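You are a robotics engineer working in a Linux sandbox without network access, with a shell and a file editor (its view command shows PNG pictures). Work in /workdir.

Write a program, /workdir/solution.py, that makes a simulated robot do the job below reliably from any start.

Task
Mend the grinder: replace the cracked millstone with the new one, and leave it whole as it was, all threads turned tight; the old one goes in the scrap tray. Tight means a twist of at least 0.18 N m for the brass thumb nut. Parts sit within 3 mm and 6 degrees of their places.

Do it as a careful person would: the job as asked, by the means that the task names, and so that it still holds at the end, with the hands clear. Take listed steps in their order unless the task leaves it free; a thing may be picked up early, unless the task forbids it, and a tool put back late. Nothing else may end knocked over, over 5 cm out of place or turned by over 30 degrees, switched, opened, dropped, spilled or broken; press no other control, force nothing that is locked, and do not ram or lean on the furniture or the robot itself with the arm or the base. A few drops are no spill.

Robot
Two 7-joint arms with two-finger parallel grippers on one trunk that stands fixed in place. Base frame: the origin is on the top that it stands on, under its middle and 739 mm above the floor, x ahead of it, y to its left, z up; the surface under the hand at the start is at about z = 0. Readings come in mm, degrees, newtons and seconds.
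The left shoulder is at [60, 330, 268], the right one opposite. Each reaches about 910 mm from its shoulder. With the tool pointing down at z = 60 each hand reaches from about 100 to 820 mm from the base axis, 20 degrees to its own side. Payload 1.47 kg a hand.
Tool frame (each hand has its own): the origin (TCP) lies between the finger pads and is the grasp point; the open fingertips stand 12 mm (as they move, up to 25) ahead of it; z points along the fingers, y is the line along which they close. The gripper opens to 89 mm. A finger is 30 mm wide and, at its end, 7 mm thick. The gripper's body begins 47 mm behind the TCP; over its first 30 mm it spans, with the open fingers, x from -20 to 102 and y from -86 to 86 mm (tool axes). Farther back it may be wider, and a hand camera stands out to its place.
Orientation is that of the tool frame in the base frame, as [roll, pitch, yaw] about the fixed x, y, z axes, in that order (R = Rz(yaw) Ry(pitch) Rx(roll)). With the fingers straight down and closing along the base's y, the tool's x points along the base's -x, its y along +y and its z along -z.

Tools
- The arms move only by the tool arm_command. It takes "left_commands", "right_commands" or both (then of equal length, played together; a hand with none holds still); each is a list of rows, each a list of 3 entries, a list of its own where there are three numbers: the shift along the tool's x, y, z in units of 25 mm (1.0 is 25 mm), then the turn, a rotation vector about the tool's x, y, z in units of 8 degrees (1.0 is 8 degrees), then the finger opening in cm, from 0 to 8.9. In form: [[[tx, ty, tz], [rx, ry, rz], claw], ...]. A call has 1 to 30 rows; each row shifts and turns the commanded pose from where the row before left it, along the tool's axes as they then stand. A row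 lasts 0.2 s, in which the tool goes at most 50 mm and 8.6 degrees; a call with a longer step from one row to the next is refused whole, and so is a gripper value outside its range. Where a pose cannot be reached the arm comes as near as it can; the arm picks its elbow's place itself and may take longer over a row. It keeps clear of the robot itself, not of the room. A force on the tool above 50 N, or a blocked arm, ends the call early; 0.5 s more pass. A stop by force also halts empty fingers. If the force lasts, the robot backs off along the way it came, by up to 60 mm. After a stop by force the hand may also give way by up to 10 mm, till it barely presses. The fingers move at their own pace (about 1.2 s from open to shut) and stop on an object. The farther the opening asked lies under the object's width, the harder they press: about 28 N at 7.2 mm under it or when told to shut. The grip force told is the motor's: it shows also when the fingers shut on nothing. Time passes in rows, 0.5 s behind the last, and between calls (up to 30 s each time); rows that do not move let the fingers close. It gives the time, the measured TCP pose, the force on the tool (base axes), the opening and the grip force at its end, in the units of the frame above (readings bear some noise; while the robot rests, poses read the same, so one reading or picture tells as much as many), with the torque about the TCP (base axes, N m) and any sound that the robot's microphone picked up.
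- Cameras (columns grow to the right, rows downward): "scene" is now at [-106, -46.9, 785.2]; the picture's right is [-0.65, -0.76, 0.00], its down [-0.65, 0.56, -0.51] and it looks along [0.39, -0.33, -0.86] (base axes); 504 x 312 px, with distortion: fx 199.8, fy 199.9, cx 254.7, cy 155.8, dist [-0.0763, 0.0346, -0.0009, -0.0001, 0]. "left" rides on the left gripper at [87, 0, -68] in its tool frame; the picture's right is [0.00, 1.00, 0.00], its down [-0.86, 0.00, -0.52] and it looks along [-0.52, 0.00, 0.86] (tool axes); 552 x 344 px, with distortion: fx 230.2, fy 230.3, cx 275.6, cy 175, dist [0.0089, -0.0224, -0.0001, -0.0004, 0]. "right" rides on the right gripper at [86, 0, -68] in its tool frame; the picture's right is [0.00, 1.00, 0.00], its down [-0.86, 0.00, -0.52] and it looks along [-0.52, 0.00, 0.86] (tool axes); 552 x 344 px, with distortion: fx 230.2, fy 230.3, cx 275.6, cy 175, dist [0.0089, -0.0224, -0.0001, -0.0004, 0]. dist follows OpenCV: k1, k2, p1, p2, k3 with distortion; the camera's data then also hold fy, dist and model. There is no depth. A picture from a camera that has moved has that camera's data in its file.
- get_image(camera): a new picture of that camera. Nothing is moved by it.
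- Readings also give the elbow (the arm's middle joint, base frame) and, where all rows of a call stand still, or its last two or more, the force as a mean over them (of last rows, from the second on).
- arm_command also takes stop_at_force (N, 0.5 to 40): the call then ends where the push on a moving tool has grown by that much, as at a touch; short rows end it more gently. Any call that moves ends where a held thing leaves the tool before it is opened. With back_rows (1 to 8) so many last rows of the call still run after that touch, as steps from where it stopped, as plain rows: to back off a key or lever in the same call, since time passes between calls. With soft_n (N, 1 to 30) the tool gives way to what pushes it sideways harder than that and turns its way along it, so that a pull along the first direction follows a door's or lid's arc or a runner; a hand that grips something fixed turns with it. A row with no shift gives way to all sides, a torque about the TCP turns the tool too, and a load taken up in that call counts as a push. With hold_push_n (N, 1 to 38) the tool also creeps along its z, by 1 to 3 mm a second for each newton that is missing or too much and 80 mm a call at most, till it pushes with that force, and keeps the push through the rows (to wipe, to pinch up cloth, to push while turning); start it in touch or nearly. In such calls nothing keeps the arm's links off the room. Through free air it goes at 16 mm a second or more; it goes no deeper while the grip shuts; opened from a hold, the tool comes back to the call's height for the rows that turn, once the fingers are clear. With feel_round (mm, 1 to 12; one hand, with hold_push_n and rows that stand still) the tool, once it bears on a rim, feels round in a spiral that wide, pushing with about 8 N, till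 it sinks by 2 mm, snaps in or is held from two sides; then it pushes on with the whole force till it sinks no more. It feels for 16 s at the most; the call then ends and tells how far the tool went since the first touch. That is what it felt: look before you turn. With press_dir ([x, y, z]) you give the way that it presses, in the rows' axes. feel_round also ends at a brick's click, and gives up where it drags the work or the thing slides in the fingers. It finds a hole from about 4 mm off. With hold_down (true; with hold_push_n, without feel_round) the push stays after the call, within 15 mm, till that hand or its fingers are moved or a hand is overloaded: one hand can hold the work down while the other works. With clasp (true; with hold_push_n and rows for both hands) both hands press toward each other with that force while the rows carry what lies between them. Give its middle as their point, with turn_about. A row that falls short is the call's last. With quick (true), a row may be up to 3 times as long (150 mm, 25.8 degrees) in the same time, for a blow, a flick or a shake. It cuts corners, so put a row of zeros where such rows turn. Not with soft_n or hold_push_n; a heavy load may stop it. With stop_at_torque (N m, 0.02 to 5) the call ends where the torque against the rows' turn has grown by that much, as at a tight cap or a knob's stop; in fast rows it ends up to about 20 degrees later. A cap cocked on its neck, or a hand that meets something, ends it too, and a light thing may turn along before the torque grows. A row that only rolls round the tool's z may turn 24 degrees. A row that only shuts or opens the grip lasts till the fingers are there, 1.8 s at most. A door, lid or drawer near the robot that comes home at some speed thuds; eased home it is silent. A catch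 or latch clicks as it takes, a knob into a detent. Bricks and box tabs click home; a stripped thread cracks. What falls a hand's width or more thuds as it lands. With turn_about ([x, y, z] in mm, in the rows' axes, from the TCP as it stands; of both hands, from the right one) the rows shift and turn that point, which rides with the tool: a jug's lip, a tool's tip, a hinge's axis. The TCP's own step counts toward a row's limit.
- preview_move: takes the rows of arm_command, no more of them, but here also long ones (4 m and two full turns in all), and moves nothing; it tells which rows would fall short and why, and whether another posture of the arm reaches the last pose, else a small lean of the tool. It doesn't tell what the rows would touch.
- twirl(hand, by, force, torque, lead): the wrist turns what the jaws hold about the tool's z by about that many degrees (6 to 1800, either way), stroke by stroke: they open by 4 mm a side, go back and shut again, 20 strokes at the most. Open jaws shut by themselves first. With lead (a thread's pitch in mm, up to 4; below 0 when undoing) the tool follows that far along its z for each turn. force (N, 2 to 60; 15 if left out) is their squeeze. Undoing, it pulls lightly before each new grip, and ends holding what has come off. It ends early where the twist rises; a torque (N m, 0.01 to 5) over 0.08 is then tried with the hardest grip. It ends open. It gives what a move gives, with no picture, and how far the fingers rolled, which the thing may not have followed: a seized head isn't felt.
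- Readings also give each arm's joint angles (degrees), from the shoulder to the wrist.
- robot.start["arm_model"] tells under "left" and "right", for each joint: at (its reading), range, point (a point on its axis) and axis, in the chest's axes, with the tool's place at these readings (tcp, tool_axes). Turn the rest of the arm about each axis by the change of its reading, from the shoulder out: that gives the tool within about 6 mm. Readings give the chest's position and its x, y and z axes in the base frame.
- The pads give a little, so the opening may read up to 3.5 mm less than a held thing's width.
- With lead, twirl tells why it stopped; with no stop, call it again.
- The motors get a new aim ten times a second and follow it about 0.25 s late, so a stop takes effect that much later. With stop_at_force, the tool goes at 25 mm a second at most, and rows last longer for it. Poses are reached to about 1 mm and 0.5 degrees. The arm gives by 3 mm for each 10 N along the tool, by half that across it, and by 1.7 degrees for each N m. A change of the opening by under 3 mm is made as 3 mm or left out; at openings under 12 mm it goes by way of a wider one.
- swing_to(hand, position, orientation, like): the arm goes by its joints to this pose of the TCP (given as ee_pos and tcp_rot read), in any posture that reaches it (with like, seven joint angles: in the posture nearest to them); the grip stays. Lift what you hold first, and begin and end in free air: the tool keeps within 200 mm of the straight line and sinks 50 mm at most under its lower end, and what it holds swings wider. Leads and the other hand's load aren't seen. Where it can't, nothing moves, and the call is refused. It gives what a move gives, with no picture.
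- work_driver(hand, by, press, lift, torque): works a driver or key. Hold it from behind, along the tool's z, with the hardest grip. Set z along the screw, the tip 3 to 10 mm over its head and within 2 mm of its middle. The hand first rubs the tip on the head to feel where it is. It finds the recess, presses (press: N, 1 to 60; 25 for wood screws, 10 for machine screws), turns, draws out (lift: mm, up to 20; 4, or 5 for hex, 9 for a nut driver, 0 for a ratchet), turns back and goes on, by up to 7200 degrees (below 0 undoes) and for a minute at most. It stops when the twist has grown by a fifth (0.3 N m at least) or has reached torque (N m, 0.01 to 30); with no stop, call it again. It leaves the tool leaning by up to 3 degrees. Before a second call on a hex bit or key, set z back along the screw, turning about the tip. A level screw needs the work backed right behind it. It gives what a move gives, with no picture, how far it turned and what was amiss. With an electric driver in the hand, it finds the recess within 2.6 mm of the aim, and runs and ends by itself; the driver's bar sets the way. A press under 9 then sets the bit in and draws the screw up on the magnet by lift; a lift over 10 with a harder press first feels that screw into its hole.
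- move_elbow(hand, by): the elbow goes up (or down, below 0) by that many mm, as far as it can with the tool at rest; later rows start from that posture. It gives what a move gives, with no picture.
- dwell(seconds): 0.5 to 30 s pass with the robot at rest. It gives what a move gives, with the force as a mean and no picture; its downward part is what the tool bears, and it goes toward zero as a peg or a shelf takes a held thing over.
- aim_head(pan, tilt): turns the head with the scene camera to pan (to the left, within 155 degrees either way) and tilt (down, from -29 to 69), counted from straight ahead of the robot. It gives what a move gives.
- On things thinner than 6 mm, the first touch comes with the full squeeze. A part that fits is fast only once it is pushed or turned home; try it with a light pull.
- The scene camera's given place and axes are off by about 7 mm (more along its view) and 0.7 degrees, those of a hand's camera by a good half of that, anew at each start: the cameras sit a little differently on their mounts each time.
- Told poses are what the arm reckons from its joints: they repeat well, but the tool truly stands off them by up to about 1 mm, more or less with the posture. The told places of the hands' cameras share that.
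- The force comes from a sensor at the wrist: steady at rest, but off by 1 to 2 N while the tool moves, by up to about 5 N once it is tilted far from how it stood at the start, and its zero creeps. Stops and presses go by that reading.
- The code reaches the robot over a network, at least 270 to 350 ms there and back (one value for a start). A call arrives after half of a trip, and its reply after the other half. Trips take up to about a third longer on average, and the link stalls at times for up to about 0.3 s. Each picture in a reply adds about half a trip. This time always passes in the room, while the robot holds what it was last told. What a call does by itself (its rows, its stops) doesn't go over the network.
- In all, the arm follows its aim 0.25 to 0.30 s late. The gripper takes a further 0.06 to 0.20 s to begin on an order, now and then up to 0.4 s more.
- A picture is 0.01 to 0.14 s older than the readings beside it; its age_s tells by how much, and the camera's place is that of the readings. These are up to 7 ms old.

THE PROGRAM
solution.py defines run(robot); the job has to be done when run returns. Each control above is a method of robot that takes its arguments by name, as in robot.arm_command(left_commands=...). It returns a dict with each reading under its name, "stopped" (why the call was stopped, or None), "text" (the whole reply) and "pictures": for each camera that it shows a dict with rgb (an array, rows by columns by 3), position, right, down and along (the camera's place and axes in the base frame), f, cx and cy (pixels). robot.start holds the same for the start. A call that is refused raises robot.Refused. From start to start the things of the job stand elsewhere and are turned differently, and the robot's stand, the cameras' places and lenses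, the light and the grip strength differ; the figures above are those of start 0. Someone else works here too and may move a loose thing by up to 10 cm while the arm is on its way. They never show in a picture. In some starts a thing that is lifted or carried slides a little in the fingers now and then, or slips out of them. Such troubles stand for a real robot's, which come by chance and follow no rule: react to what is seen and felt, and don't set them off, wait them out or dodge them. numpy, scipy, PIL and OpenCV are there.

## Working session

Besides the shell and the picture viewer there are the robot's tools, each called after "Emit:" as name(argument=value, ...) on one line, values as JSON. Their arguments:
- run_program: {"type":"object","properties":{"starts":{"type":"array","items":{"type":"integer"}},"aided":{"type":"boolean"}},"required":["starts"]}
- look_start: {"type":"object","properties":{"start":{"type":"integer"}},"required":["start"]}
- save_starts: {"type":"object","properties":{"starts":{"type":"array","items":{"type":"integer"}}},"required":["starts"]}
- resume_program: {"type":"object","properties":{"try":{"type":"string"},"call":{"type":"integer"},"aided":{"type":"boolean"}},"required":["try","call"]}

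Start 0 reads:
time_s: 0.0
left_ee_pos: [319.5, -20.0, 458.2]
left_tcp_rot: [-180.0, 0.0, 180.0]
left_ft_force: [0.2, 0.0, 0.1]
left_ft_torque: [0.0, 0.03, 0.0]
left_opening: 88.7
left_grasp_force: 0.0
left_joint angles: [50.0, -2.7, 3.3, 81.6, 0.1, 101.1, -126.7]
left_elbow: [83.0, 298.0, 563.0]
right_ee_pos: [344.1, -530.0, 468.8]
right_tcp_rot: [-180.0, 0.0, 180.0]
right_ft_force: [0.0, 0.0, 0.1]
right_ft_torque: [0.0, 0.0, 0.0]
right_opening: 88.7
right_grasp_force: 0.1
right_joint angles: [-56.2, -19.6, 15.1, 95.5, 5.2, 103.5, 139.3]
right_elbow: [43.0, -279.9, 561.0]
chest position: [-0.0, -0.1, 268.1]
chest axes: [[1.0, 0.0, 0.0], [0.0, 1.0, 0.0], [0.0, 0.0, 1.0]]
head pan, tilt: [-40.9, 59.4]
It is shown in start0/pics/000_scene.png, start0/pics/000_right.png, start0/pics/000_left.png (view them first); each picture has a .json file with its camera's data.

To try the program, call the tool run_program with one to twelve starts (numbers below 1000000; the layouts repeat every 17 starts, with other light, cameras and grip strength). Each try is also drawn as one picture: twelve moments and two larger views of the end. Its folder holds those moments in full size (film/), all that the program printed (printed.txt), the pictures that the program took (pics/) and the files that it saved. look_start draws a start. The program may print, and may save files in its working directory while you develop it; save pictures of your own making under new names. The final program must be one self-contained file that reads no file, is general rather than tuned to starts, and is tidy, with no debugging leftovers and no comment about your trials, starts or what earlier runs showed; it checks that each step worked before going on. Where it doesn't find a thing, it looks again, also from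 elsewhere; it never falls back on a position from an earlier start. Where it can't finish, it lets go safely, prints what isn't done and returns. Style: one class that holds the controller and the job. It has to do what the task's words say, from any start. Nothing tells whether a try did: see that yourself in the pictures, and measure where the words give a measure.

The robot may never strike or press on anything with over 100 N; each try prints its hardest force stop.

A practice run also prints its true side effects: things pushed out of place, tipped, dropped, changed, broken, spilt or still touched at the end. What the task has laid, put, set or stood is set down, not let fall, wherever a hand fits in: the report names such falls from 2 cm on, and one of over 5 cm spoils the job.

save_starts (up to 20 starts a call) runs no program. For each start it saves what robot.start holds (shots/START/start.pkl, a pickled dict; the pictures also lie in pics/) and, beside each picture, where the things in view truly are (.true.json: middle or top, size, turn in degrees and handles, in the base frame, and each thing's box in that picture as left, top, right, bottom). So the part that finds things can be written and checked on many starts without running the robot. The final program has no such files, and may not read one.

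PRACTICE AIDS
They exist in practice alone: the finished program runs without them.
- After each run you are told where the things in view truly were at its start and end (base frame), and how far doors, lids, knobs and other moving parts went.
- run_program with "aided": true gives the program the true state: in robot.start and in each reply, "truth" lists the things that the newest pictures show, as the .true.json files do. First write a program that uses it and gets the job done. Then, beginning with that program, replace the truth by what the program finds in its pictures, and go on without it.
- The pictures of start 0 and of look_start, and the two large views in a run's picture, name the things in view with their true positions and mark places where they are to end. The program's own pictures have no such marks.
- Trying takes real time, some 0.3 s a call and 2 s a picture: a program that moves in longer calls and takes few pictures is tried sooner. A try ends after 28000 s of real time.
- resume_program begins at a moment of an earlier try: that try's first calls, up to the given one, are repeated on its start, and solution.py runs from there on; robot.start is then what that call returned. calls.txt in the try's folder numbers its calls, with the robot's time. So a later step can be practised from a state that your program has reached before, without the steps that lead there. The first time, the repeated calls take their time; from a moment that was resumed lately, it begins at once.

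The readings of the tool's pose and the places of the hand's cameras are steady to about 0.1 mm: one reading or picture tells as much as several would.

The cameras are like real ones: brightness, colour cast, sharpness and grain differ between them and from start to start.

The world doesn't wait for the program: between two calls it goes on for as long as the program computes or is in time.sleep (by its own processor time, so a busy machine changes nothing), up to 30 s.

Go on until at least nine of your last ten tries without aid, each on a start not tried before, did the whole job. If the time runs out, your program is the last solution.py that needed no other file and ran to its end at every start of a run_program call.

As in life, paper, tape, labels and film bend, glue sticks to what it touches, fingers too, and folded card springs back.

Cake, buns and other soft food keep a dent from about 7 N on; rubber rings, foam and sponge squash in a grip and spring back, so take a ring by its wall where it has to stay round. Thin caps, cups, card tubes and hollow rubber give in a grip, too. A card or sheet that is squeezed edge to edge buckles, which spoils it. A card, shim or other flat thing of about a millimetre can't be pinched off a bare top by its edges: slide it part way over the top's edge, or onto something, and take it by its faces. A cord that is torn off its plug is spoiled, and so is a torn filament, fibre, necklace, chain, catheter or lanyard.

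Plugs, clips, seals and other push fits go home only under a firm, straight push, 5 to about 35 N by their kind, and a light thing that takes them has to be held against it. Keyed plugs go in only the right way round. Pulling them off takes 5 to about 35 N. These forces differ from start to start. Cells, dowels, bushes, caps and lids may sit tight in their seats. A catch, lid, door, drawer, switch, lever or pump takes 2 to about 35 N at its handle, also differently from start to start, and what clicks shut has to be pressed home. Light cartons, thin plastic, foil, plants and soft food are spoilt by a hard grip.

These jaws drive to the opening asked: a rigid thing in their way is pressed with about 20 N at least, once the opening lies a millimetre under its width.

```bash
cd /workdir; ls -laR . | head -50; cat start0/pics/*.json; nproc; free -g; python3 -c "import cv2, scipy, numpy, sys; print(cv2.__version__, scipy.__version__, numpy.__version__, sys.version)"; pip list 2>/dev/null | head -80
```

```text
.:
total 16
drwxr-xr-x  4 agent agent 4096 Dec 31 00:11 .
drwxr-xr-x 22 root  root  4096 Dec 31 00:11 ..
drwxr-xr-x  2 agent agent 4096 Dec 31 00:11 pics
drwxr-xr-x  3 agent agent 4096 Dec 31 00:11 start0

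./pics:
total 8
drwxr-xr-x 2 agent agent 4096 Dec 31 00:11 .
drwxr-xr-x 4 agent agent 4096 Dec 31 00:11 ..

./start0:
total 12
drwxr-xr-x 3 agent agent 4096 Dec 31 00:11 .
drwxr-xr-x 4 agent agent 4096 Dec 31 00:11 ..
drwxr-xr-x 2 agent agent 4096 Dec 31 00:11 pics

./start0/pics:
total 780
drwxr-xr-x 2 agent agent   4096 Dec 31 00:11 .
drwxr-xr-x 3 agent agent   4096 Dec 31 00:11 ..
-rw-r--r-- 1 agent agent    268 Jan  1  1970 000_left.json
-rw-r--r-- 1 agent agent 247309 Jan  1  1970 000_left.png
-rw-r--r-- 1 agent agent    273 Jan  1  1970 000_right.json
-rw-r--r-- 1 agent agent 292071 Jan  1  1970 000_right.png
-rw-r--r-- 1 agent agent    277 Jan  1  1970 000_scene.json
-rw-r--r-- 1 agent agent 231615 Jan  1  1970 000_scene.png
{"position": [231.2, -20.5, 526.1], "right": [-0.0, 1.0, 0.0002], "down": [0.856, -0.0001, 0.5171], "along": [0.5171, 0.0002, -0.856], "f": 230.2, "cx": 275.6, "cy": 175.0, "fy": 230.3, "dist": [0.0089, -0.0224, -0.0001, -0.0004, 0], "model": "radial", "age_s": 0.048}{"position": [257.4, -529.7, 536.3], "right": [-0.0007, 1.0, 0.0001], "down": [0.8562, 0.0006, 0.5166], "along": [0.5166, 0.0005, -0.8562], "f": 230.2, "cx": 275.6, "cy": 175.0, "fy": 230.3, "dist": [0.0089, -0.0224, -0.0001, -0.0004, 0], "model": "radial", "age_s": 0.027}{"position": [-106.0, -46.9, 785.2], "right": [-0.6545, -0.7561, 0.0], "down": [-0.6506, 0.5632, -0.5094], "along": [0.3851, -0.3334, -0.8605], "f": 199.8, "cx": 254.7, "cy": 155.8, "fy": 199.9, "dist": [-0.0763, 0.0346, -0.0009, -0.0001, 0], "model": "radial", "age_s": 0.051}2
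               total        used        free      shared  buff/cache   available
Mem:               3           0           3           0           0           3
Swap:              0           0           0
4.12.0 1.16.1 2.3.5 3.13.15 (main, Aug  5 2026, 12:25:43) [GCC 15.3.0]
```

View /workdir/start0/pics/000_scene.png

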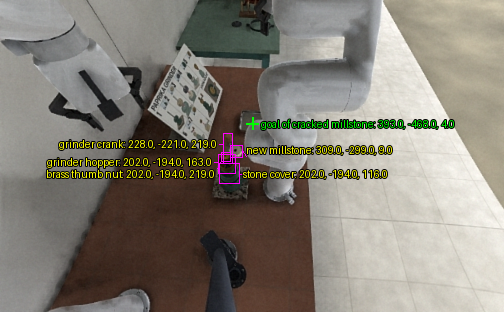

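View /workdir/start0/pics/000_right.png

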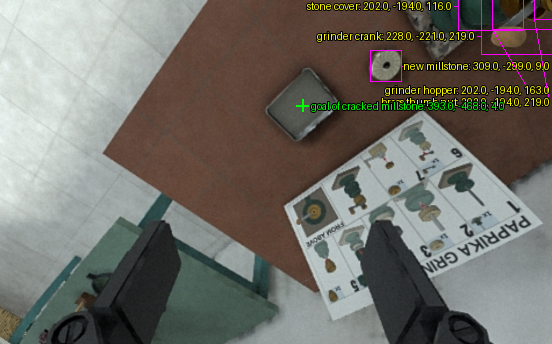

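View /workdir/start0/pics/000_left.png

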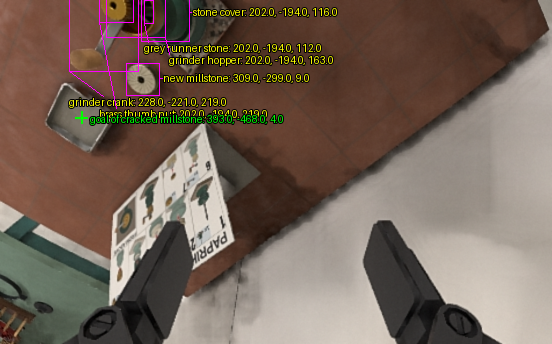

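Emit:
save_starts(starts=[0,1,2,3,4,5,6,7,8,9,10,11,12,13,14,15,16])

```text
shots/0: start.pkl, pics/000_scene.true.json, pics/000_right.true.json, pics/000_left.true.json
shots/1: start.pkl, pics/000_scene.true.json, pics/000_right.true.json, pics/000_left.true.json
shots/2: start.pkl, pics/000_scene.true.json, pics/000_right.true.json, pics/000_left.true.json
shots/3: start.pkl, pics/000_scene.true.json, pics/000_right.true.json, pics/000_left.true.json
shots/4: start.pkl, pics/000_scene.true.json, pics/000_right.true.json, pics/000_left.true.json
shots/5: start.pkl, pics/000_scene.true.json, pics/000_right.true.json, pics/000_left.true.json
shots/6: start.pkl, pics/000_scene.true.json, pics/000_right.true.json, pics/000_left.true.json
shots/7: start.pkl, pics/000_scene.true.json, pics/000_right.true.json, pics/000_left.true.json
shots/8: start.pkl, pics/000_scene.true.json, pics/000_right.true.json, pics/000_left.true.json
shots/9: start.pkl, pics/000_scene.true.json, pics/000_right.true.json, pics/000_left.true.json
shots/10: start.pkl, pics/000_scene.true.json, pics/000_right.true.json, pics/000_left.true.json
shots/11: start.pkl, pics/000_scene.true.json, pics/000_right.true.json, pics/000_left.true.json
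shots/12: start.pkl, pics/000_scene.true.json, pics/000_right.true.json, pics/000_left.true.json
shots/13: start.pkl, pics/000_scene.true.json, pics/000_right.true.json, pics/000_left.true.json
shots/14: start.pkl, pics/000_scene.true.json, pics/000_right.true.json, pics/000_left.true.json
shots/15: start.pkl, pics/000_scene.true.json, pics/000_right.true.json, pics/000_left.true.json
shots/16: start.pkl, pics/000_scene.true.json, pics/000_right.true.json, pics/000_left.true.json
```

```bash
cd /workdir; ls shots/0 shots/0/pics; cat shots/0/pics/*.true.json; python3 -c "
import pickle,numpy as np
d=pickle.load(open('shots/0/start.pkl','rb'))
for k,v in d.items():
    if k=='pictures':
        for c,p in v.items(): print(c,{a:(b if a!='rgb' else b.shape) for a,b in p.items()})
    else: print(k,repr(v))
"
```

```text
shots/0:
pics
start.pkl

shots/0/pics:
000_left.json
000_left.png
000_left.true.json
000_right.json
000_right.png
000_right.true.json
000_scene.json
000_scene.png
000_scene.true.json
{"time_s": 0.0, "things": [{"name": "new millstone", "centre": [309.0, -299.0, 9.0], "size": [58.0, 58.0, 18.0], "yaw": 163.0, "tilt": 0, "foot_top_z": [0.0, 18.0], "box": [126, 63, 159, 95]}, {"name": "grey runner stone", "centre": [202.0, -194.0, 112.0], "size": [58.0, 58.0, 18.0], "yaw": -45.0, "tilt": 0, "foot_top_z": [103.0, 121.0], "box": [144, 0, 153, 23]}, {"name": "stone cover", "centre": [202.0, -194.0, 116.0], "size": [71.0, 71.0, 62.0], "yaw": -45.0, "tilt": 0, "foot_top_z": [85.0, 147.0], "box": [141, -19, 189, 41]}, {"name": "grinder hopper", "centre": [202.0, -194.0, 163.0], "size": [58.0, 58.0, 56.0], "yaw": -45.0, "tilt": 0, "foot_top_z": [135.0, 191.0], "box": [106, -22, 165, 37]}, {"name": "grinder crank", "centre": [228.0, -221.0, 219.0], "size": [94.0, 22.0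, 40.0], "yaw": -45.0, "tilt": 0, "foot_top_z": [199.0, 239.0], "box": [69, -5, 138, 71]}, {"name": "brass thumb nut", "centre": [202.0, -194.0, 219.0], "size": [28.0, 28.0, 16.0], "yaw": -45.0, "tilt": 0, "foot_top_z": [211.0, 227.0], "box": [99, -11, 133, 22]}, {"name": "scrap", "top": [393.0, -468.0, 4.0], "size": [124.0, 104.0], "yaw": 135.0}]}{"time_s": 0.0, "things": [{"name": "new millstone", "centre": [309.0, -299.0, 9.0], "size": [58.0, 58.0, 18.0], "yaw": 163.0, "tilt": 0, "foot_top_z": [0.0, 18.0], "box": [370, 50, 401, 81]}, {"name": "grey runner stone", "centre": [202.0, -194.0, 112.0], "size": [58.0, 58.0, 18.0], "yaw": -45.0, "tilt": 0, "foot_top_z": [103.0, 121.0]}, {"name": "stone cover", "centre": [202.0, -194.0, 116.0], "size": [71.0, 71.0, 62.0], "yaw": -45.0, "tilt": 0, "foot_top_z": [85.0, 147.0], "box": [458, -35, 523, 30]}, {"name": "grinder hopper", "centre": [202.0, -194.0, 163.0], "size": [58.0, 58.0, 56.0], "yaw": -45.0, "tilt": 0, "foot_top_z": [135.0, 191.0], "box": [492, -38, 559, 29]}, {"name": "grinder crank", "centre": [228.0, -221.0, 219.0], "size": [94.0, 22.0, 40.0], "yaw": -45.0, "tilt": 0, "foot_top_z": [199.0, 239.0], "box": [481, -27, 559, 54]}, {"name": "brass thumb nut", "centre": [202.0, -194.0, 219.0], "size": [28.0, 28.0, 16.0], "yaw": -45.0, "tilt": 0, "foot_top_z": [211.0, 227.0], "box": [534, -19, 563, 19]}, {"name": "scrap", "top": [393.0, -468.0, 4.0], "size": [124.0, 104.0], "yaw": 135.0}]}{"time_s": 0.0, "things": [{"name": "new millstone", "centre": [309.0, -299.0, 9.0], "size": [58.0, 58.0, 18.0], "yaw": 163.0, "tilt": 0, "foot_top_z": [0.0, 18.0], "box": [230, 145, 242, 157]}, {"name": "grey runner stone", "centre": [202.0, -194.0, 112.0], "size": [58.0, 58.0, 18.0], "yaw": -45.0, "tilt": 0, "foot_top_z": [103.0, 121.0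]}, {"name": "stone cover", "centre": [202.0, -194.0, 116.0], "size": [71.0, 71.0, 62.0], "yaw": -45.0, "tilt": 0, "foot_top_z": [85.0, 147.0], "box": [219, 163, 239, 183]}, {"name": "grinder hopper", "centre": [202.0, -194.0, 163.0], "size": [58.0, 58.0, 56.0], "yaw": -45.0, "tilt": 0, "foot_top_z": [135.0, 191.0], "box": [218, 154, 235, 173]}, {"name": "grinder crank", "centre": [228.0, -221.0, 219.0], "size": [94.0, 22.0, 40.0], "yaw": -45.0, "tilt": 0, "foot_top_z": [199.0, 239.0], "box": [223, 133, 232, 163]}, {"name": "brass thumb nut", "centre": [202.0, -194.0, 219.0], "size": [28.0, 28.0, 16.0], "yaw": -45.0, "tilt": 0, "foot_top_z": [211.0, 227.0], "box": [221, 152, 230, 161]}, {"name": "scrap", "top": [393.0, -468.0, 4.0], "size": [124.0, 104.0], "yaw": 135.0}]}stopped None
text 'time_s: 0.0\nleft_ee_pos: [319.5, -20.0, 458.2]\nleft_tcp_rot: [-180.0, 0.0, 180.0]\nleft_ft_force: [0.2, 0.0, 0.1]\nleft_ft_torque: [0.0, 0.03, 0.0]\nleft_opening: 88.7\nleft_grasp_force: 0.0\nleft_joint angles: [50.0, -2.7, 3.3, 81.6, 0.1, 101.1, -126.7]\nleft_elbow: [83.0, 298.0, 563.0]\nright_ee_pos: [344.1, -530.0, 468.8]\nright_tcp_rot: [-180.0, 0.0, 180.0]\nright_ft_force: [0.0, 0.0, 0.1]\nright_ft_torque: [0.0, 0.0, 0.0]\nright_opening: 88.7\nright_grasp_force: 0.1\nright_joint angles: [-56.2, -19.6, 15.1, 95.5, 5.2, 103.5, 139.3]\nright_elbow: [43.0, -279.9, 561.0]\nchest position: [-0.0, -0.1, 268.1]\nchest axes: [[1.0, 0.0, 0.0], [0.0, 1.0, 0.0], [0.0, 0.0, 1.0]]\nhead pan, tilt: [-40.9, 59.4]'
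time_s 0.0
left_ee_pos [319.5, -20.0, 458.2]
left_tcp_rot [-180.0, 0.0, 180.0]
left_ft_force [0.2, 0.0, 0.1]
left_ft_torque [0.0, 0.03, 0.0]
left_opening 88.7
left_grasp_force 0.0
left_joint angles [50.0, -2.7, 3.3, 81.6, 0.1, 101.1, -126.7]
left_elbow [83.0, 298.0, 563.0]
right_ee_pos [344.1, -530.0, 468.8]
right_tcp_rot [-180.0, 0.0, 180.0]
right_ft_force [0.0, 0.0, 0.1]
right_ft_torque [0.0, 0.0, 0.0]
right_opening 88.7
right_grasp_force 0.1
right_joint angles [-56.2, -19.6, 15.1, 95.5, 5.2, 103.5, 139.3]
right_elbow [43.0, -279.9, 561.0]
chest position [-0.0, -0.1, 268.1]
chest axes [[1.0, 0.0, 0.0], [0.0, 1.0, 0.0], [0.0, 0.0, 1.0]]
head pan, tilt [-40.9, 59.4]
scene {'position': array([-106. ,  -46.9,  785.2]), 'right': array([-0.6545, -0.7561,  0.    ]), 'down': array([-0.6506,  0.5632, -0.5094]), 'along': array([ 0.3851, -0.3334, -0.8605]), 'f': 199.8, 'cx': 254.7, 'cy': 155.8, 'fy': 199.9, 'dist': array([-0.0763,  0.0346, -0.0009, -0.0001,  0.    ]), 'model': 'radial', 'age_s': 0.051, 'rgb': (312, 504, 3)}
right {'position': array([ 257.4, -529.7,  536.3]), 'right': array([-7.e-04,  1.e+00,  1.e-04]), 'down': array([8.562e-01, 6.000e-04, 5.166e-01]), 'along': array([ 5.166e-01,  5.000e-04, -8.562e-01]), 'f': 230.2, 'cx': 275.6, 'cy': 175.0, 'fy': 230.3, 'dist': array([ 0.0089, -0.0224, -0.0001, -0.0004,  0.    ]), 'model': 'radial', 'age_s': 0.027, 'rgb': (344, 552, 3)}
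left {'position': array([231.2, -20.5, 526.1]), 'right': array([-0.e+00,  1.e+00,  2.e-04]), 'down': array([ 8.560e-01, -1.000e-04,  5.171e-01]), 'along': array([ 5.171e-01,  2.000e-04, -8.560e-01]), 'f': 230.2, 'cx': 275.6, 'cy': 175.0, 'fy': 230.3, 'dist': array([ 0.0089, -0.0224, -0.0001, -0.0004,  0.    ]), 'model': 'radial', 'age_s': 0.048, 'rgb': (344, 552, 3)}
arm_model {'left': {'at': [49.98, -2.68, 3.32, 81.6, 0.13, 101.11, -126.72], 'range': [[-175.0, 175.0], [-116.0, 118.0], [-175.0, 175.0], [-3.0, 181.0], [-175.0, 175.0], [-95.0, 178.0], [-175.0, 175.0]], 'point': [[60.0, 330.0, 0.0], [60.0, 330.0, 0.0], [51.2, 340.5, 292.7], [82.5, 298.5, 295.2], [274.2, 40.7, 437.0], [274.2, 40.7, 437.0], [319.6, -20.2, 340.0]], 'axis': [[0.0, 0.0, -1.0], [0.7658, 0.6431, 0.0], [0.0301, -0.0359, -0.9989], [0.8018, 0.5976, 0.0027], [-0.5861, 0.7871, -0.1921], [0.802, 0.5973, 0.0006], [-0.0001, -0.0008, 1.0]], 'slides': [False, False, False, False, False, False, False], 'tcp': [319.6, -20.1, 190.2], 'tool_axes': [[-1.0, 0.0008, -0.0001], [0.0008, 1.0, 0.0008], [0.0001, 0.0008, -1.0]]}, 'right': {'at': [-56.19, -19.63, 15.12, 95.51, 5.17, 103.48, 139.28], 'range': [[-175.0, 175.0], [-116.0, 118.0], [-175.0, 175.0], [-3.0, 181.0], [-175.0, 175.0], [-95.0, 178.0], [-175.0, 175.0]], 'point': [[60.0, -330.0, 0.0], [60.0, -330.0, 0.0], [5.2, -248.2, 276.0], [43.2, -280.3, 293.0], [286.6, -480.5, 447.7], [286.6, -480.5, 447.7], [344.2, -530.1, 350.7]], 'axis': [[0.0, 0.0, 1.0], [0.8309, 0.5564, 0.0], [-0.1869, 0.2792, 0.9419], [0.6655, 0.7413, -0.0876], [0.7372, -0.6344, 0.2324], [0.6522, 0.758, 0.0], [-0.0005, 0.0005, -1.0]], 'slides': [False, False, False, False, False, False, False], 'tcp': [344.1, -530.0, 200.9], 'tool_axes': [[-1.0, -0.0001, 0.0005], [-0.0001, 1.0, 0.0005], [-0.0005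, 0.0005, -1.0]]}}
```

```bash
cd /workdir; python3 - <<'E'
import pickle,json,numpy as np
for s in range(17):
    d=pickle.load(open(f'shots/{s}/start.pkl','rb'))
    th={}
    for c in ['scene','left','right']:
        for t in json.load(open(f'shots/{s}/pics/000_{c}.true.json'))['things']:
            th[t['name']]=t
    print('---',s,d['left_ee_pos'],d['left_tcp_rot'],d['right_ee_pos'],d['right_tcp_rot'],d['head pan, tilt'],d['chest position'])
    for n,t in th.items():
        print('   ',n,t.get('centre',t.get('top')),t['size'],t['yaw'],t.get('tilt'),t.get('foot_top_z'),{k:v for k,v in t.items() if k not in('name','centre','top','size','yaw','tilt','foot_top_z','box')})
E
```

```text
--- 0 [319.5, -20.0, 458.2] [-180.0, 0.0, 180.0] [344.1, -530.0, 468.8] [-180.0, 0.0, 180.0] [-40.9, 59.4] [-0.0, -0.1, 268.1]
    new millstone [309.0, -299.0, 9.0] [58.0, 58.0, 18.0] 163.0 0 [0.0, 18.0] {}
    grey runner stone [202.0, -194.0, 112.0] [58.0, 58.0, 18.0] -45.0 0 [103.0, 121.0] {}
    stone cover [202.0, -194.0, 116.0] [71.0, 71.0, 62.0] -45.0 0 [85.0, 147.0] {}
    grinder hopper [202.0, -194.0, 163.0] [58.0, 58.0, 56.0] -45.0 0 [135.0, 191.0] {}
    grinder crank [228.0, -221.0, 219.0] [94.0, 22.0, 40.0] -45.0 0 [199.0, 239.0] {}
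    brass thumb nut [202.0, -194.0, 219.0] [28.0, 28.0, 16.0] -45.0 0 [211.0, 227.0] {}
    scrap [393.0, -468.0, 4.0] [124.0, 104.0] 135.0 None None {}
--- 1 [338.6, 196.9, 413.0] [180.0, -0.1, -179.9] [380.2, -92.4, 380.4] [-180.0, -0.1, -180.0] [-10.9, 67.3] [0.1, 0.0, 267.9]
    new millstone [279.0, -9.0, 9.0] [58.0, 58.0, 18.0] -13.0 0 [0.0, 18.0] {}
    grey runner stone [205.0, 120.0, 112.0] [58.0, 58.0, 18.0] -90.0 0 [103.0, 121.0] {}
    stone cover [205.0, 120.0, 116.0] [71.0, 71.0, 62.0] -90.0 0 [85.0, 147.0] {}
    grinder hopper [205.0, 120.0, 163.0] [58.0, 58.0, 56.0] -90.0 0 [135.0, 191.0] {}
    grinder crank [205.0, 82.0, 219.0] [94.0, 22.0, 40.0] -90.0 0 [199.0, 239.0] {}
    brass thumb nut [205.0, 120.0, 219.0] [28.0, 28.0, 16.0] -90.0 0 [211.0, 227.0] {}
    scrap [186.0, -175.0, 4.0] [124.0, 104.0] -106.0 None None {}
    grinder leaflet [545.0, -140.0, 133.0] [420.0, 193.0, 265.0] -102.0 0 [0.0, 265.0] {}
    grinder base [205.0, 120.0, 109.0] [140.0, 140.0, 218.0] -90.0 0 [0.0, 218.0] {}
    scrap tray [186.0, -175.0, 11.0] [130.0, 110.0, 22.0] -106.0 0 [0.0, 22.0] {}
--- 2 [391.8, -2.9, 390.3] [180.0, 0.1, 180.0] [296.1, -410.5, 402.6] [-180.0, 0.1, 180.0] [-32.0, 59.6] [0.0, -0.1, 268.1]
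    new millstone [276.0, -345.0, 9.0] [58.0, 58.0, 18.0] -131.0 0 [0.0, 18.0] {}
    stone cover [166.0, -159.0, 116.0] [71.0, 71.0, 62.0] -45.0 0 [85.0, 147.0] {}
    grinder hopper [166.0, -159.0, 163.0] [58.0, 58.0, 56.0] -45.0 0 [135.0, 191.0] {}
    grinder crank [193.0, -186.0, 219.0] [94.0, 22.0, 40.0] -45.0 0 [199.0, 239.0] {}
    brass thumb nut [166.0, -159.0, 219.0] [28.0, 28.0, 16.0] -45.0 0 [211.0, 227.0] {}
    scrap [357.0, -482.0, 4.0] [124.0, 104.0] -43.0 None None {}
    scrap tray [357.0, -482.0, 11.0] [130.0, 110.0, 22.0] -43.0 0 [0.0, 22.0] {}
    grinder leaflet [591.0, -289.0, 133.0] [420.0, 193.0, 265.0] -41.0 0 [0.0, 265.0] {}
--- 3 [318.8, -31.5, 456.8] [179.9, 0.1, 180.0] [392.5, -492.7, 402.5] [180.0, 0.1, 179.9] [-38.6, 57.1] [0.1, 0.1, 268.0]
    new millstone [375.0, -282.0, 9.0] [58.0, 58.0, 18.0] -149.0 0 [0.0, 18.0] {}
    grey runner stone [201.0, -194.0, 112.0] [58.0, 58.0, 18.0] -45.0 0 [103.0, 121.0] {}
    stone cover [201.0, -194.0, 116.0] [71.0, 71.0, 62.0] -45.0 0 [85.0, 147.0] {}
    grinder hopper [201.0, -194.0, 163.0] [58.0, 58.0, 56.0] -45.0 0 [135.0, 191.0] {}
    grinder crank [228.0, -221.0, 219.0] [94.0, 22.0, 40.0] -45.0 0 [199.0, 239.0] {}
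    brass thumb nut [201.0, -194.0, 219.0] [28.0, 28.0, 16.0] -45.0 0 [211.0, 227.0] {}
    scrap [254.0, -442.0, 4.0] [124.0, 104.0] 174.0 None None {}
    scrap tray [254.0, -442.0, 11.0] [130.0, 110.0, 22.0] 174.0 0 [0.0, 22.0] {}
    grinder leaflet [525.0, -161.0, 133.0] [420.0, 193.0, 265.0] -44.0 0 [0.0, 265.0] {}
--- 4 [392.1, -2.6, 416.1] [179.9, 0.0, 180.0] [365.6, -430.4, 439.9] [180.0, 0.0, 180.0] [-34.8, 59.7] [-0.0, -0.0, 268.0]
    new millstone [424.0, -214.0, 9.0] [58.0, 58.0, 18.0] 140.0 0 [0.0, 18.0] {}
    grey runner stone [201.0, -124.0, 112.0] [58.0, 58.0, 18.0] -45.0 0 [103.0, 121.0] {}
    stone cover [201.0, -124.0, 116.0] [71.0, 71.0, 62.0] -45.0 0 [85.0, 147.0] {}
    grinder hopper [201.0, -124.0, 163.0] [58.0, 58.0, 56.0] -45.0 0 [135.0, 191.0] {}
    grinder crank [228.0, -150.0, 219.0] [94.0, 22.0, 40.0] -45.0 0 [199.0, 239.0] {}
    brass thumb nut [201.0, -124.0, 219.0] [28.0, 28.0, 16.0] -45.0 0 [211.0, 227.0] {}
    scrap [302.0, -368.0, 4.0] [124.0, 104.0] -38.0 None None {}
    grinder leaflet [623.0, -106.0, 133.0] [420.0, 193.0, 265.0] -51.0 0 [0.0, 265.0] {}
    scrap tray [302.0, -368.0, 11.0] [130.0, 110.0, 22.0] -38.0 0 [0.0, 22.0] {}
    grinder base [201.0, -124.0, 109.0] [140.0, 140.0, 218.0] -45.0 0 [0.0, 218.0] {}
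--- 5 [319.5, -23.9, 426.4] [180.0, 0.0, 180.0] [420.1, -457.6, 411.3] [-180.0, -0.1, -180.0] [-24.1, 60.6] [-0.1, 0.2, 267.9]
    new millstone [128.0, -238.0, 9.0] [58.0, 58.0, 18.0] -30.0 0 [0.0, 18.0] {}
    grey runner stone [201.0, -124.0, 112.0] [58.0, 58.0, 18.0] -45.0 0 [103.0, 121.0] {}
    stone cover [201.0, -124.0, 116.0] [71.0, 71.0, 62.0] -45.0 0 [85.0, 147.0] {}
    grinder hopper [201.0, -124.0, 163.0] [58.0, 58.0, 56.0] -45.0 0 [135.0, 191.0] {}
    grinder crank [228.0, -150.0, 219.0] [94.0, 22.0, 40.0] -45.0 0 [199.0, 239.0] {}
    brass thumb nut [201.0, -124.0, 219.0] [28.0, 28.0, 16.0] -45.0 0 [211.0, 227.0] {}
    scrap [407.0, -432.0, 4.0] [124.0, 104.0] -53.0 None None {}
    scrap tray [407.0, -432.0, 11.0] [130.0, 110.0, 22.0] -53.0 0 [0.0, 22.0] {}
    grinder base [201.0, -124.0, 109.0] [140.0, 140.0, 218.0] -45.0 0 [0.0, 218.0] {}
--- 6 [320.1, -13.0, 451.3] [179.9, 0.0, 179.8] [425.2, -479.1, 375.4] [179.9, 0.0, 180.0] [-37.4, 59.4] [-0.1, -0.2, 267.9]
    new millstone [275.0, -281.0, 9.0] [58.0, 58.0, 18.0] -27.0 0 [0.0, 18.0] {}
    grey runner stone [255.0, -130.0, 112.0] [58.0, 58.0, 18.0] -90.0 0 [103.0, 121.0] {}
    stone cover [255.0, -130.0, 116.0] [71.0, 71.0, 62.0] -90.0 0 [85.0, 147.0] {}
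    grinder hopper [255.0, -130.0, 163.0] [58.0, 58.0, 56.0] -90.0 0 [135.0, 191.0] {}
    grinder crank [255.0, -168.0, 219.0] [94.0, 22.0, 40.0] -90.0 0 [199.0, 239.0] {}
    brass thumb nut [255.0, -130.0, 219.0] [28.0, 28.0, 16.0] -90.0 0 [211.0, 227.0] {}
    scrap [257.0, -450.0, 4.0] [124.0, 104.0] -89.0 None None {}
    grinder leaflet [525.0, -423.0, 133.0] [420.0, 193.0, 265.0] -87.0 0 [0.0, 265.0] {}
    scrap tray [257.0, -450.0, 11.0] [130.0, 110.0, 22.0] -89.0 0 [0.0, 22.0] {}
    grinder base [255.0, -130.0, 109.0] [140.0, 140.0, 218.0] -90.0 0 [0.0, 218.0] {}
--- 7 [319.6, -24.0, 431.4] [179.9, 0.0, 179.9] [452.4, -472.1, 383.9] [-180.0, 0.0, 179.9] [-36.7, 59.7] [0.0, -0.1, 268.0]
    new millstone [195.0, -338.0, 9.0] [58.0, 58.0, 18.0] -61.0 0 [0.0, 18.0] {}
    grey runner stone [166.0, -159.0, 112.0] [58.0, 58.0, 18.0] -45.0 0 [103.0, 121.0] {}
    stone cover [166.0, -159.0, 116.0] [71.0, 71.0, 62.0] -45.0 0 [85.0, 147.0] {}
    grinder hopper [166.0, -159.0, 163.0] [58.0, 58.0, 56.0] -45.0 0 [135.0, 191.0] {}
    grinder crank [193.0, -186.0, 219.0] [94.0, 22.0, 40.0] -45.0 0 [199.0, 239.0] {}
    brass thumb nut [166.0, -159.0, 219.0] [28.0, 28.0, 16.0] -45.0 0 [211.0, 227.0] {}
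    scrap [326.0, -490.0, 4.0] [124.0, 104.0] -29.0 None None {}
    grinder leaflet [507.0, -252.0, 133.0] [420.0, 193.0, 265.0] -40.0 0 [0.0, 265.0] {}
    scrap tray [326.0, -490.0, 11.0] [130.0, 110.0, 22.0] -29.0 0 [0.0, 22.0] {}
--- 8 [214.5, 699.5, 388.0] [-180.0, 0.0, -179.9] [320.2, 15.5, 457.8] [180.0, 0.0, 179.9] [25.7, 57.8] [0.1, -0.1, 268.1]
    new millstone [424.0, 77.0, 9.0] [58.0, 58.0, 18.0] 84.0 0 [0.0, 18.0] {}
    grey runner stone [265.0, 131.0, 112.0] [58.0, 58.0, 18.0] 45.0 0 [103.0, 121.0] {}
    stone cover [265.0, 131.0, 116.0] [71.0, 71.0, 62.0] 45.0 0 [85.0, 147.0] {}
    grinder hopper [265.0, 131.0, 163.0] [58.0, 58.0, 56.0] 45.0 0 [135.0, 191.0] {}
    grinder crank [292.0, 157.0, 219.0] [94.0, 22.0, 40.0] 45.0 0 [199.0, 239.0] {}
    brass thumb nut [265.0, 131.0, 219.0] [28.0, 28.0, 16.0] 45.0 0 [211.0, 227.0] {}
    scrap [528.0, 283.0, 4.0] [124.0, 104.0] 66.0 None None {}
    grinder leaflet [350.0, 543.0, 133.0] [420.0, 193.0, 265.0] 60.0 0 [0.0, 265.0] {}
    grinder base [265.0, 131.0, 109.0] [140.0, 140.0, 218.0] 45.0 0 [0.0, 218.0] {}
--- 9 [317.5, -41.6, 404.3] [180.0, 0.0, -180.0] [328.9, -490.8, 444.9] [-179.9, 0.1, 179.9] [-33.2, 60.9] [-0.0, 0.2, 268.3]
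    new millstone [300.0, -195.0, 9.0] [58.0, 58.0, 18.0] 137.0 0 [0.0, 18.0] {}
    grey runner stone [201.0, -124.0, 112.0] [58.0, 58.0, 18.0] -45.0 0 [103.0, 121.0] {}
    stone cover [201.0, -124.0, 116.0] [71.0, 71.0, 62.0] -45.0 0 [85.0, 147.0] {}
    grinder hopper [201.0, -124.0, 163.0] [58.0, 58.0, 56.0] -45.0 0 [135.0, 191.0] {}
    grinder crank [228.0, -150.0, 219.0] [94.0, 22.0, 40.0] -45.0 0 [199.0, 239.0] {}
    brass thumb nut [201.0, -124.0, 219.0] [28.0, 28.0, 16.0] -45.0 0 [211.0, 227.0] {}
    scrap [363.0, -355.0, 4.0] [124.0, 104.0] -147.0 None None {}
    grinder base [201.0, -124.0, 109.0] [140.0, 140.0, 218.0] -45.0 0 [0.0, 218.0] {}
    grinder leaflet [576.0, -202.0, 133.0] [420.0, 193.0, 265.0] -32.0 0 [0.0, 265.0] {}
--- 10 [318.3, -36.8, 463.5] [-180.0, 0.0, 179.9] [347.0, -536.1, 457.3] [180.0, 0.0, 179.9] [-18.6, 57.7] [0.0, 0.1, 268.0]
    new millstone [247.0, -355.0, 9.0] [58.0, 58.0, 18.0] -19.0 0 [0.0, 18.0] {}
    grey runner stone [237.0, -159.0, 112.0] [58.0, 58.0, 18.0] -45.0 0 [103.0, 121.0] {}
    stone cover [237.0, -159.0, 116.0] [71.0, 71.0, 62.0] -45.0 0 [85.0, 147.0] {}
    grinder hopper [237.0, -159.0, 163.0] [58.0, 58.0, 56.0] -45.0 0 [135.0, 191.0] {}
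    grinder crank [263.0, -186.0, 219.0] [94.0, 22.0, 40.0] -45.0 0 [199.0, 239.0] {}
    brass thumb nut [237.0, -159.0, 219.0] [28.0, 28.0, 16.0] -45.0 0 [211.0, 227.0] {}
    scrap [535.0, -384.0, 4.0] [124.0, 104.0] -43.0 None None {}
--- 11 [348.3, 178.7, 474.8] [179.9, -0.1, -180.0] [368.6, -131.8, 419.3] [-180.0, 0.0, 180.0] [-17.8, 66.0] [0.0, -0.3, 268.0]
    new millstone [161.0, -21.0, 9.0] [58.0, 58.0, 18.0] -91.0 0 [0.0, 18.0] {}
    grey runner stone [205.0, 120.0, 112.0] [58.0, 58.0, 18.0] -90.0 0 [103.0, 121.0] {}
    stone cover [205.0, 120.0, 116.0] [71.0, 71.0, 62.0] -90.0 0 [85.0, 147.0] {}
    grinder hopper [205.0, 120.0, 163.0] [58.0, 58.0, 56.0] -90.0 0 [135.0, 191.0] {}
    grinder crank [205.0, 82.0, 219.0] [94.0, 22.0, 40.0] -90.0 0 [199.0, 239.0] {}
    brass thumb nut [205.0, 120.0, 219.0] [28.0, 28.0, 16.0] -90.0 0 [211.0, 227.0] {}
    scrap [281.0, -206.0, 4.0] [124.0, 104.0] -94.0 None None {}
    grinder leaflet [537.0, -118.0, 133.0] [420.0, 193.0, 265.0] -99.0 0 [0.0, 265.0] {}
    scrap tray [281.0, -206.0, 11.0] [130.0, 110.0, 22.0] -94.0 0 [0.0, 22.0] {}
--- 12 [346.0, 404.3, 430.0] [180.0, 0.0, 180.0] [390.6, 26.8, 380.0] [-179.8, -0.1, 180.0] [10.4, 64.1] [-0.3, 0.2, 267.9]
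    new millstone [147.0, 29.0, 9.0] [58.0, 58.0, 18.0] 1.0 0 [0.0, 18.0] {}
    stone cover [155.0, 170.0, 116.0] [71.0, 71.0, 62.0] -90.0 0 [85.0, 147.0] {}
    grinder hopper [155.0, 170.0, 163.0] [58.0, 58.0, 56.0] -90.0 0 [135.0, 191.0] {}
    grinder crank [155.0, 132.0, 219.0] [94.0, 22.0, 40.0] -90.0 0 [199.0, 239.0] {}
    brass thumb nut [155.0, 170.0, 219.0] [28.0, 28.0, 16.0] -90.0 0 [211.0, 227.0] {}
    scrap [8.0, -147.0, 4.0] [124.0, 104.0] -108.0 None None {}
    grinder leaflet [515.0, -77.0, 133.0] [420.0, 193.0, 265.0] -91.0 0 [0.0, 265.0] {}
    grinder base [155.0, 170.0, 109.0] [140.0, 140.0, 218.0] -90.0 0 [0.0, 218.0] {}
--- 13 [328.8, 212.4, 472.6] [179.9, -0.1, 179.9] [374.9, -112.9, 424.8] [-180.0, 0.1, -179.9] [-13.7, 67.5] [0.0, 0.1, 267.9]
    new millstone [267.0, -45.0, 9.0] [58.0, 58.0, 18.0] -120.0 0 [0.0, 18.0] {}
    grey runner stone [205.0, 120.0, 112.0] [58.0, 58.0, 18.0] -90.0 0 [103.0, 121.0] {}
    stone cover [205.0, 120.0, 116.0] [71.0, 71.0, 62.0] -90.0 0 [85.0, 147.0] {}
    grinder hopper [205.0, 120.0, 163.0] [58.0, 58.0, 56.0] -90.0 0 [135.0, 191.0] {}
    grinder crank [205.0, 82.0, 219.0] [94.0, 22.0, 40.0] -90.0 0 [199.0, 239.0] {}
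    brass thumb nut [205.0, 120.0, 219.0] [28.0, 28.0, 16.0] -90.0 0 [211.0, 227.0] {}
    scrap [167.0, -194.0, 4.0] [124.0, 104.0] -70.0 None None {}
    grinder leaflet [535.0, -81.0, 133.0] [420.0, 193.0, 265.0] -92.0 0 [0.0, 265.0] {}
--- 14 [319.2, -29.8, 480.9] [-180.0, 0.0, 180.0] [313.9, -411.4, 448.2] [-180.0, 0.0, -180.0] [-50.4, 57.7] [-0.1, 0.1, 267.9]
    new millstone [343.0, -182.0, 9.0] [58.0, 58.0, 18.0] 113.0 0 [0.0, 18.0] {}
    grey runner stone [201.0, -124.0, 112.0] [58.0, 58.0, 18.0] -45.0 0 [103.0, 121.0] {}
    stone cover [201.0, -124.0, 116.0] [71.0, 71.0, 62.0] -45.0 0 [85.0, 147.0] {}
    grinder hopper [201.0, -124.0, 163.0] [58.0, 58.0, 56.0] -45.0 0 [135.0, 191.0] {}
    grinder crank [228.0, -150.0, 219.0] [94.0, 22.0, 40.0] -45.0 0 [199.0, 239.0] {}
    brass thumb nut [201.0, -124.0, 219.0] [28.0, 28.0, 16.0] -45.0 0 [211.0, 227.0] {}
    scrap [422.0, -416.0, 4.0] [124.0, 104.0] -21.0 None None {}
--- 15 [317.8, -42.8, 432.8] [180.0, 0.0, 180.0] [384.6, -449.5, 458.4] [180.0, -0.1, -180.0] [-49.5, 68.3] [0.1, -0.1, 268.1]
    new millstone [214.0, -239.0, 9.0] [58.0, 58.0, 18.0] 153.0 0 [0.0, 18.0] {}
    grey runner stone [166.0, -88.0, 112.0] [58.0, 58.0, 18.0] -45.0 0 [103.0, 121.0] {}
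    stone cover [166.0, -88.0, 116.0] [71.0, 71.0, 62.0] -45.0 0 [85.0, 147.0] {}
    grinder hopper [166.0, -88.0, 163.0] [58.0, 58.0, 56.0] -45.0 0 [135.0, 191.0] {}
    grinder crank [193.0, -115.0, 219.0] [94.0, 22.0, 40.0] -45.0 0 [199.0, 239.0] {}
    brass thumb nut [166.0, -88.0, 219.0] [28.0, 28.0, 16.0] -45.0 0 [211.0, 227.0] {}
    scrap [392.0, -384.0, 4.0] [124.0, 104.0] -27.0 None None {}
    grinder base [166.0, -88.0, 109.0] [140.0, 140.0, 218.0] -45.0 0 [0.0, 218.0] {}
--- 16 [418.6, 478.8, 425.6] [180.0, 0.0, 180.0] [391.4, 13.2, 427.6] [-179.9, 0.1, -180.0] [-5.3, 70.9] [-0.2, 0.1, 267.9]
    new millstone [202.0, 16.0, 9.0] [58.0, 58.0, 18.0] -159.0 0 [0.0, 18.0] {}
    stone cover [155.0, 170.0, 116.0] [71.0, 71.0, 62.0] -90.0 0 [85.0, 147.0] {}
    grinder hopper [155.0, 170.0, 163.0] [58.0, 58.0, 56.0] -90.0 0 [135.0, 191.0] {}
    grinder crank [155.0, 132.0, 219.0] [94.0, 22.0, 40.0] -90.0 0 [199.0, 239.0] {}
    brass thumb nut [155.0, 170.0, 219.0] [28.0, 28.0, 16.0] -90.0 0 [211.0, 227.0] {}
    scrap [80.0, -170.0, 4.0] [124.0, 104.0] -85.0 None None {}
    grinder leaflet [500.0, -70.0, 133.0] [420.0, 193.0, 265.0] -98.0 0 [0.0, 265.0] {}
```

```bash
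cd /workdir; mkdir -p view; python3 - <<'E'
import pickle,json,numpy as np,cv2
for k,rng in enumerate([range(0,4),range(4,8),range(8,12),range(12,17)]):
    rows=[]
    for s in rng:
        d=pickle.load(open(f'shots/{s}/start.pkl','rb'))
        ims=[]
        for c in ['scene','left','right']:
            im=d['pictures'][c]['rgb']
            o=np.zeros((344,552,3),np.uint8); o[:im.shape[0],:im.shape[1]]=im
            cv2.putText(o,f'{s} {c}',(5,20),0,0.6,(255,255,0),2)
            ims.append(o)
        rows.append(np.hstack(ims))
    cv2.imwrite(f'view/starts{k}.png',np.vstack(rows)[...,::-1])
E
```

```text
(no output)
```

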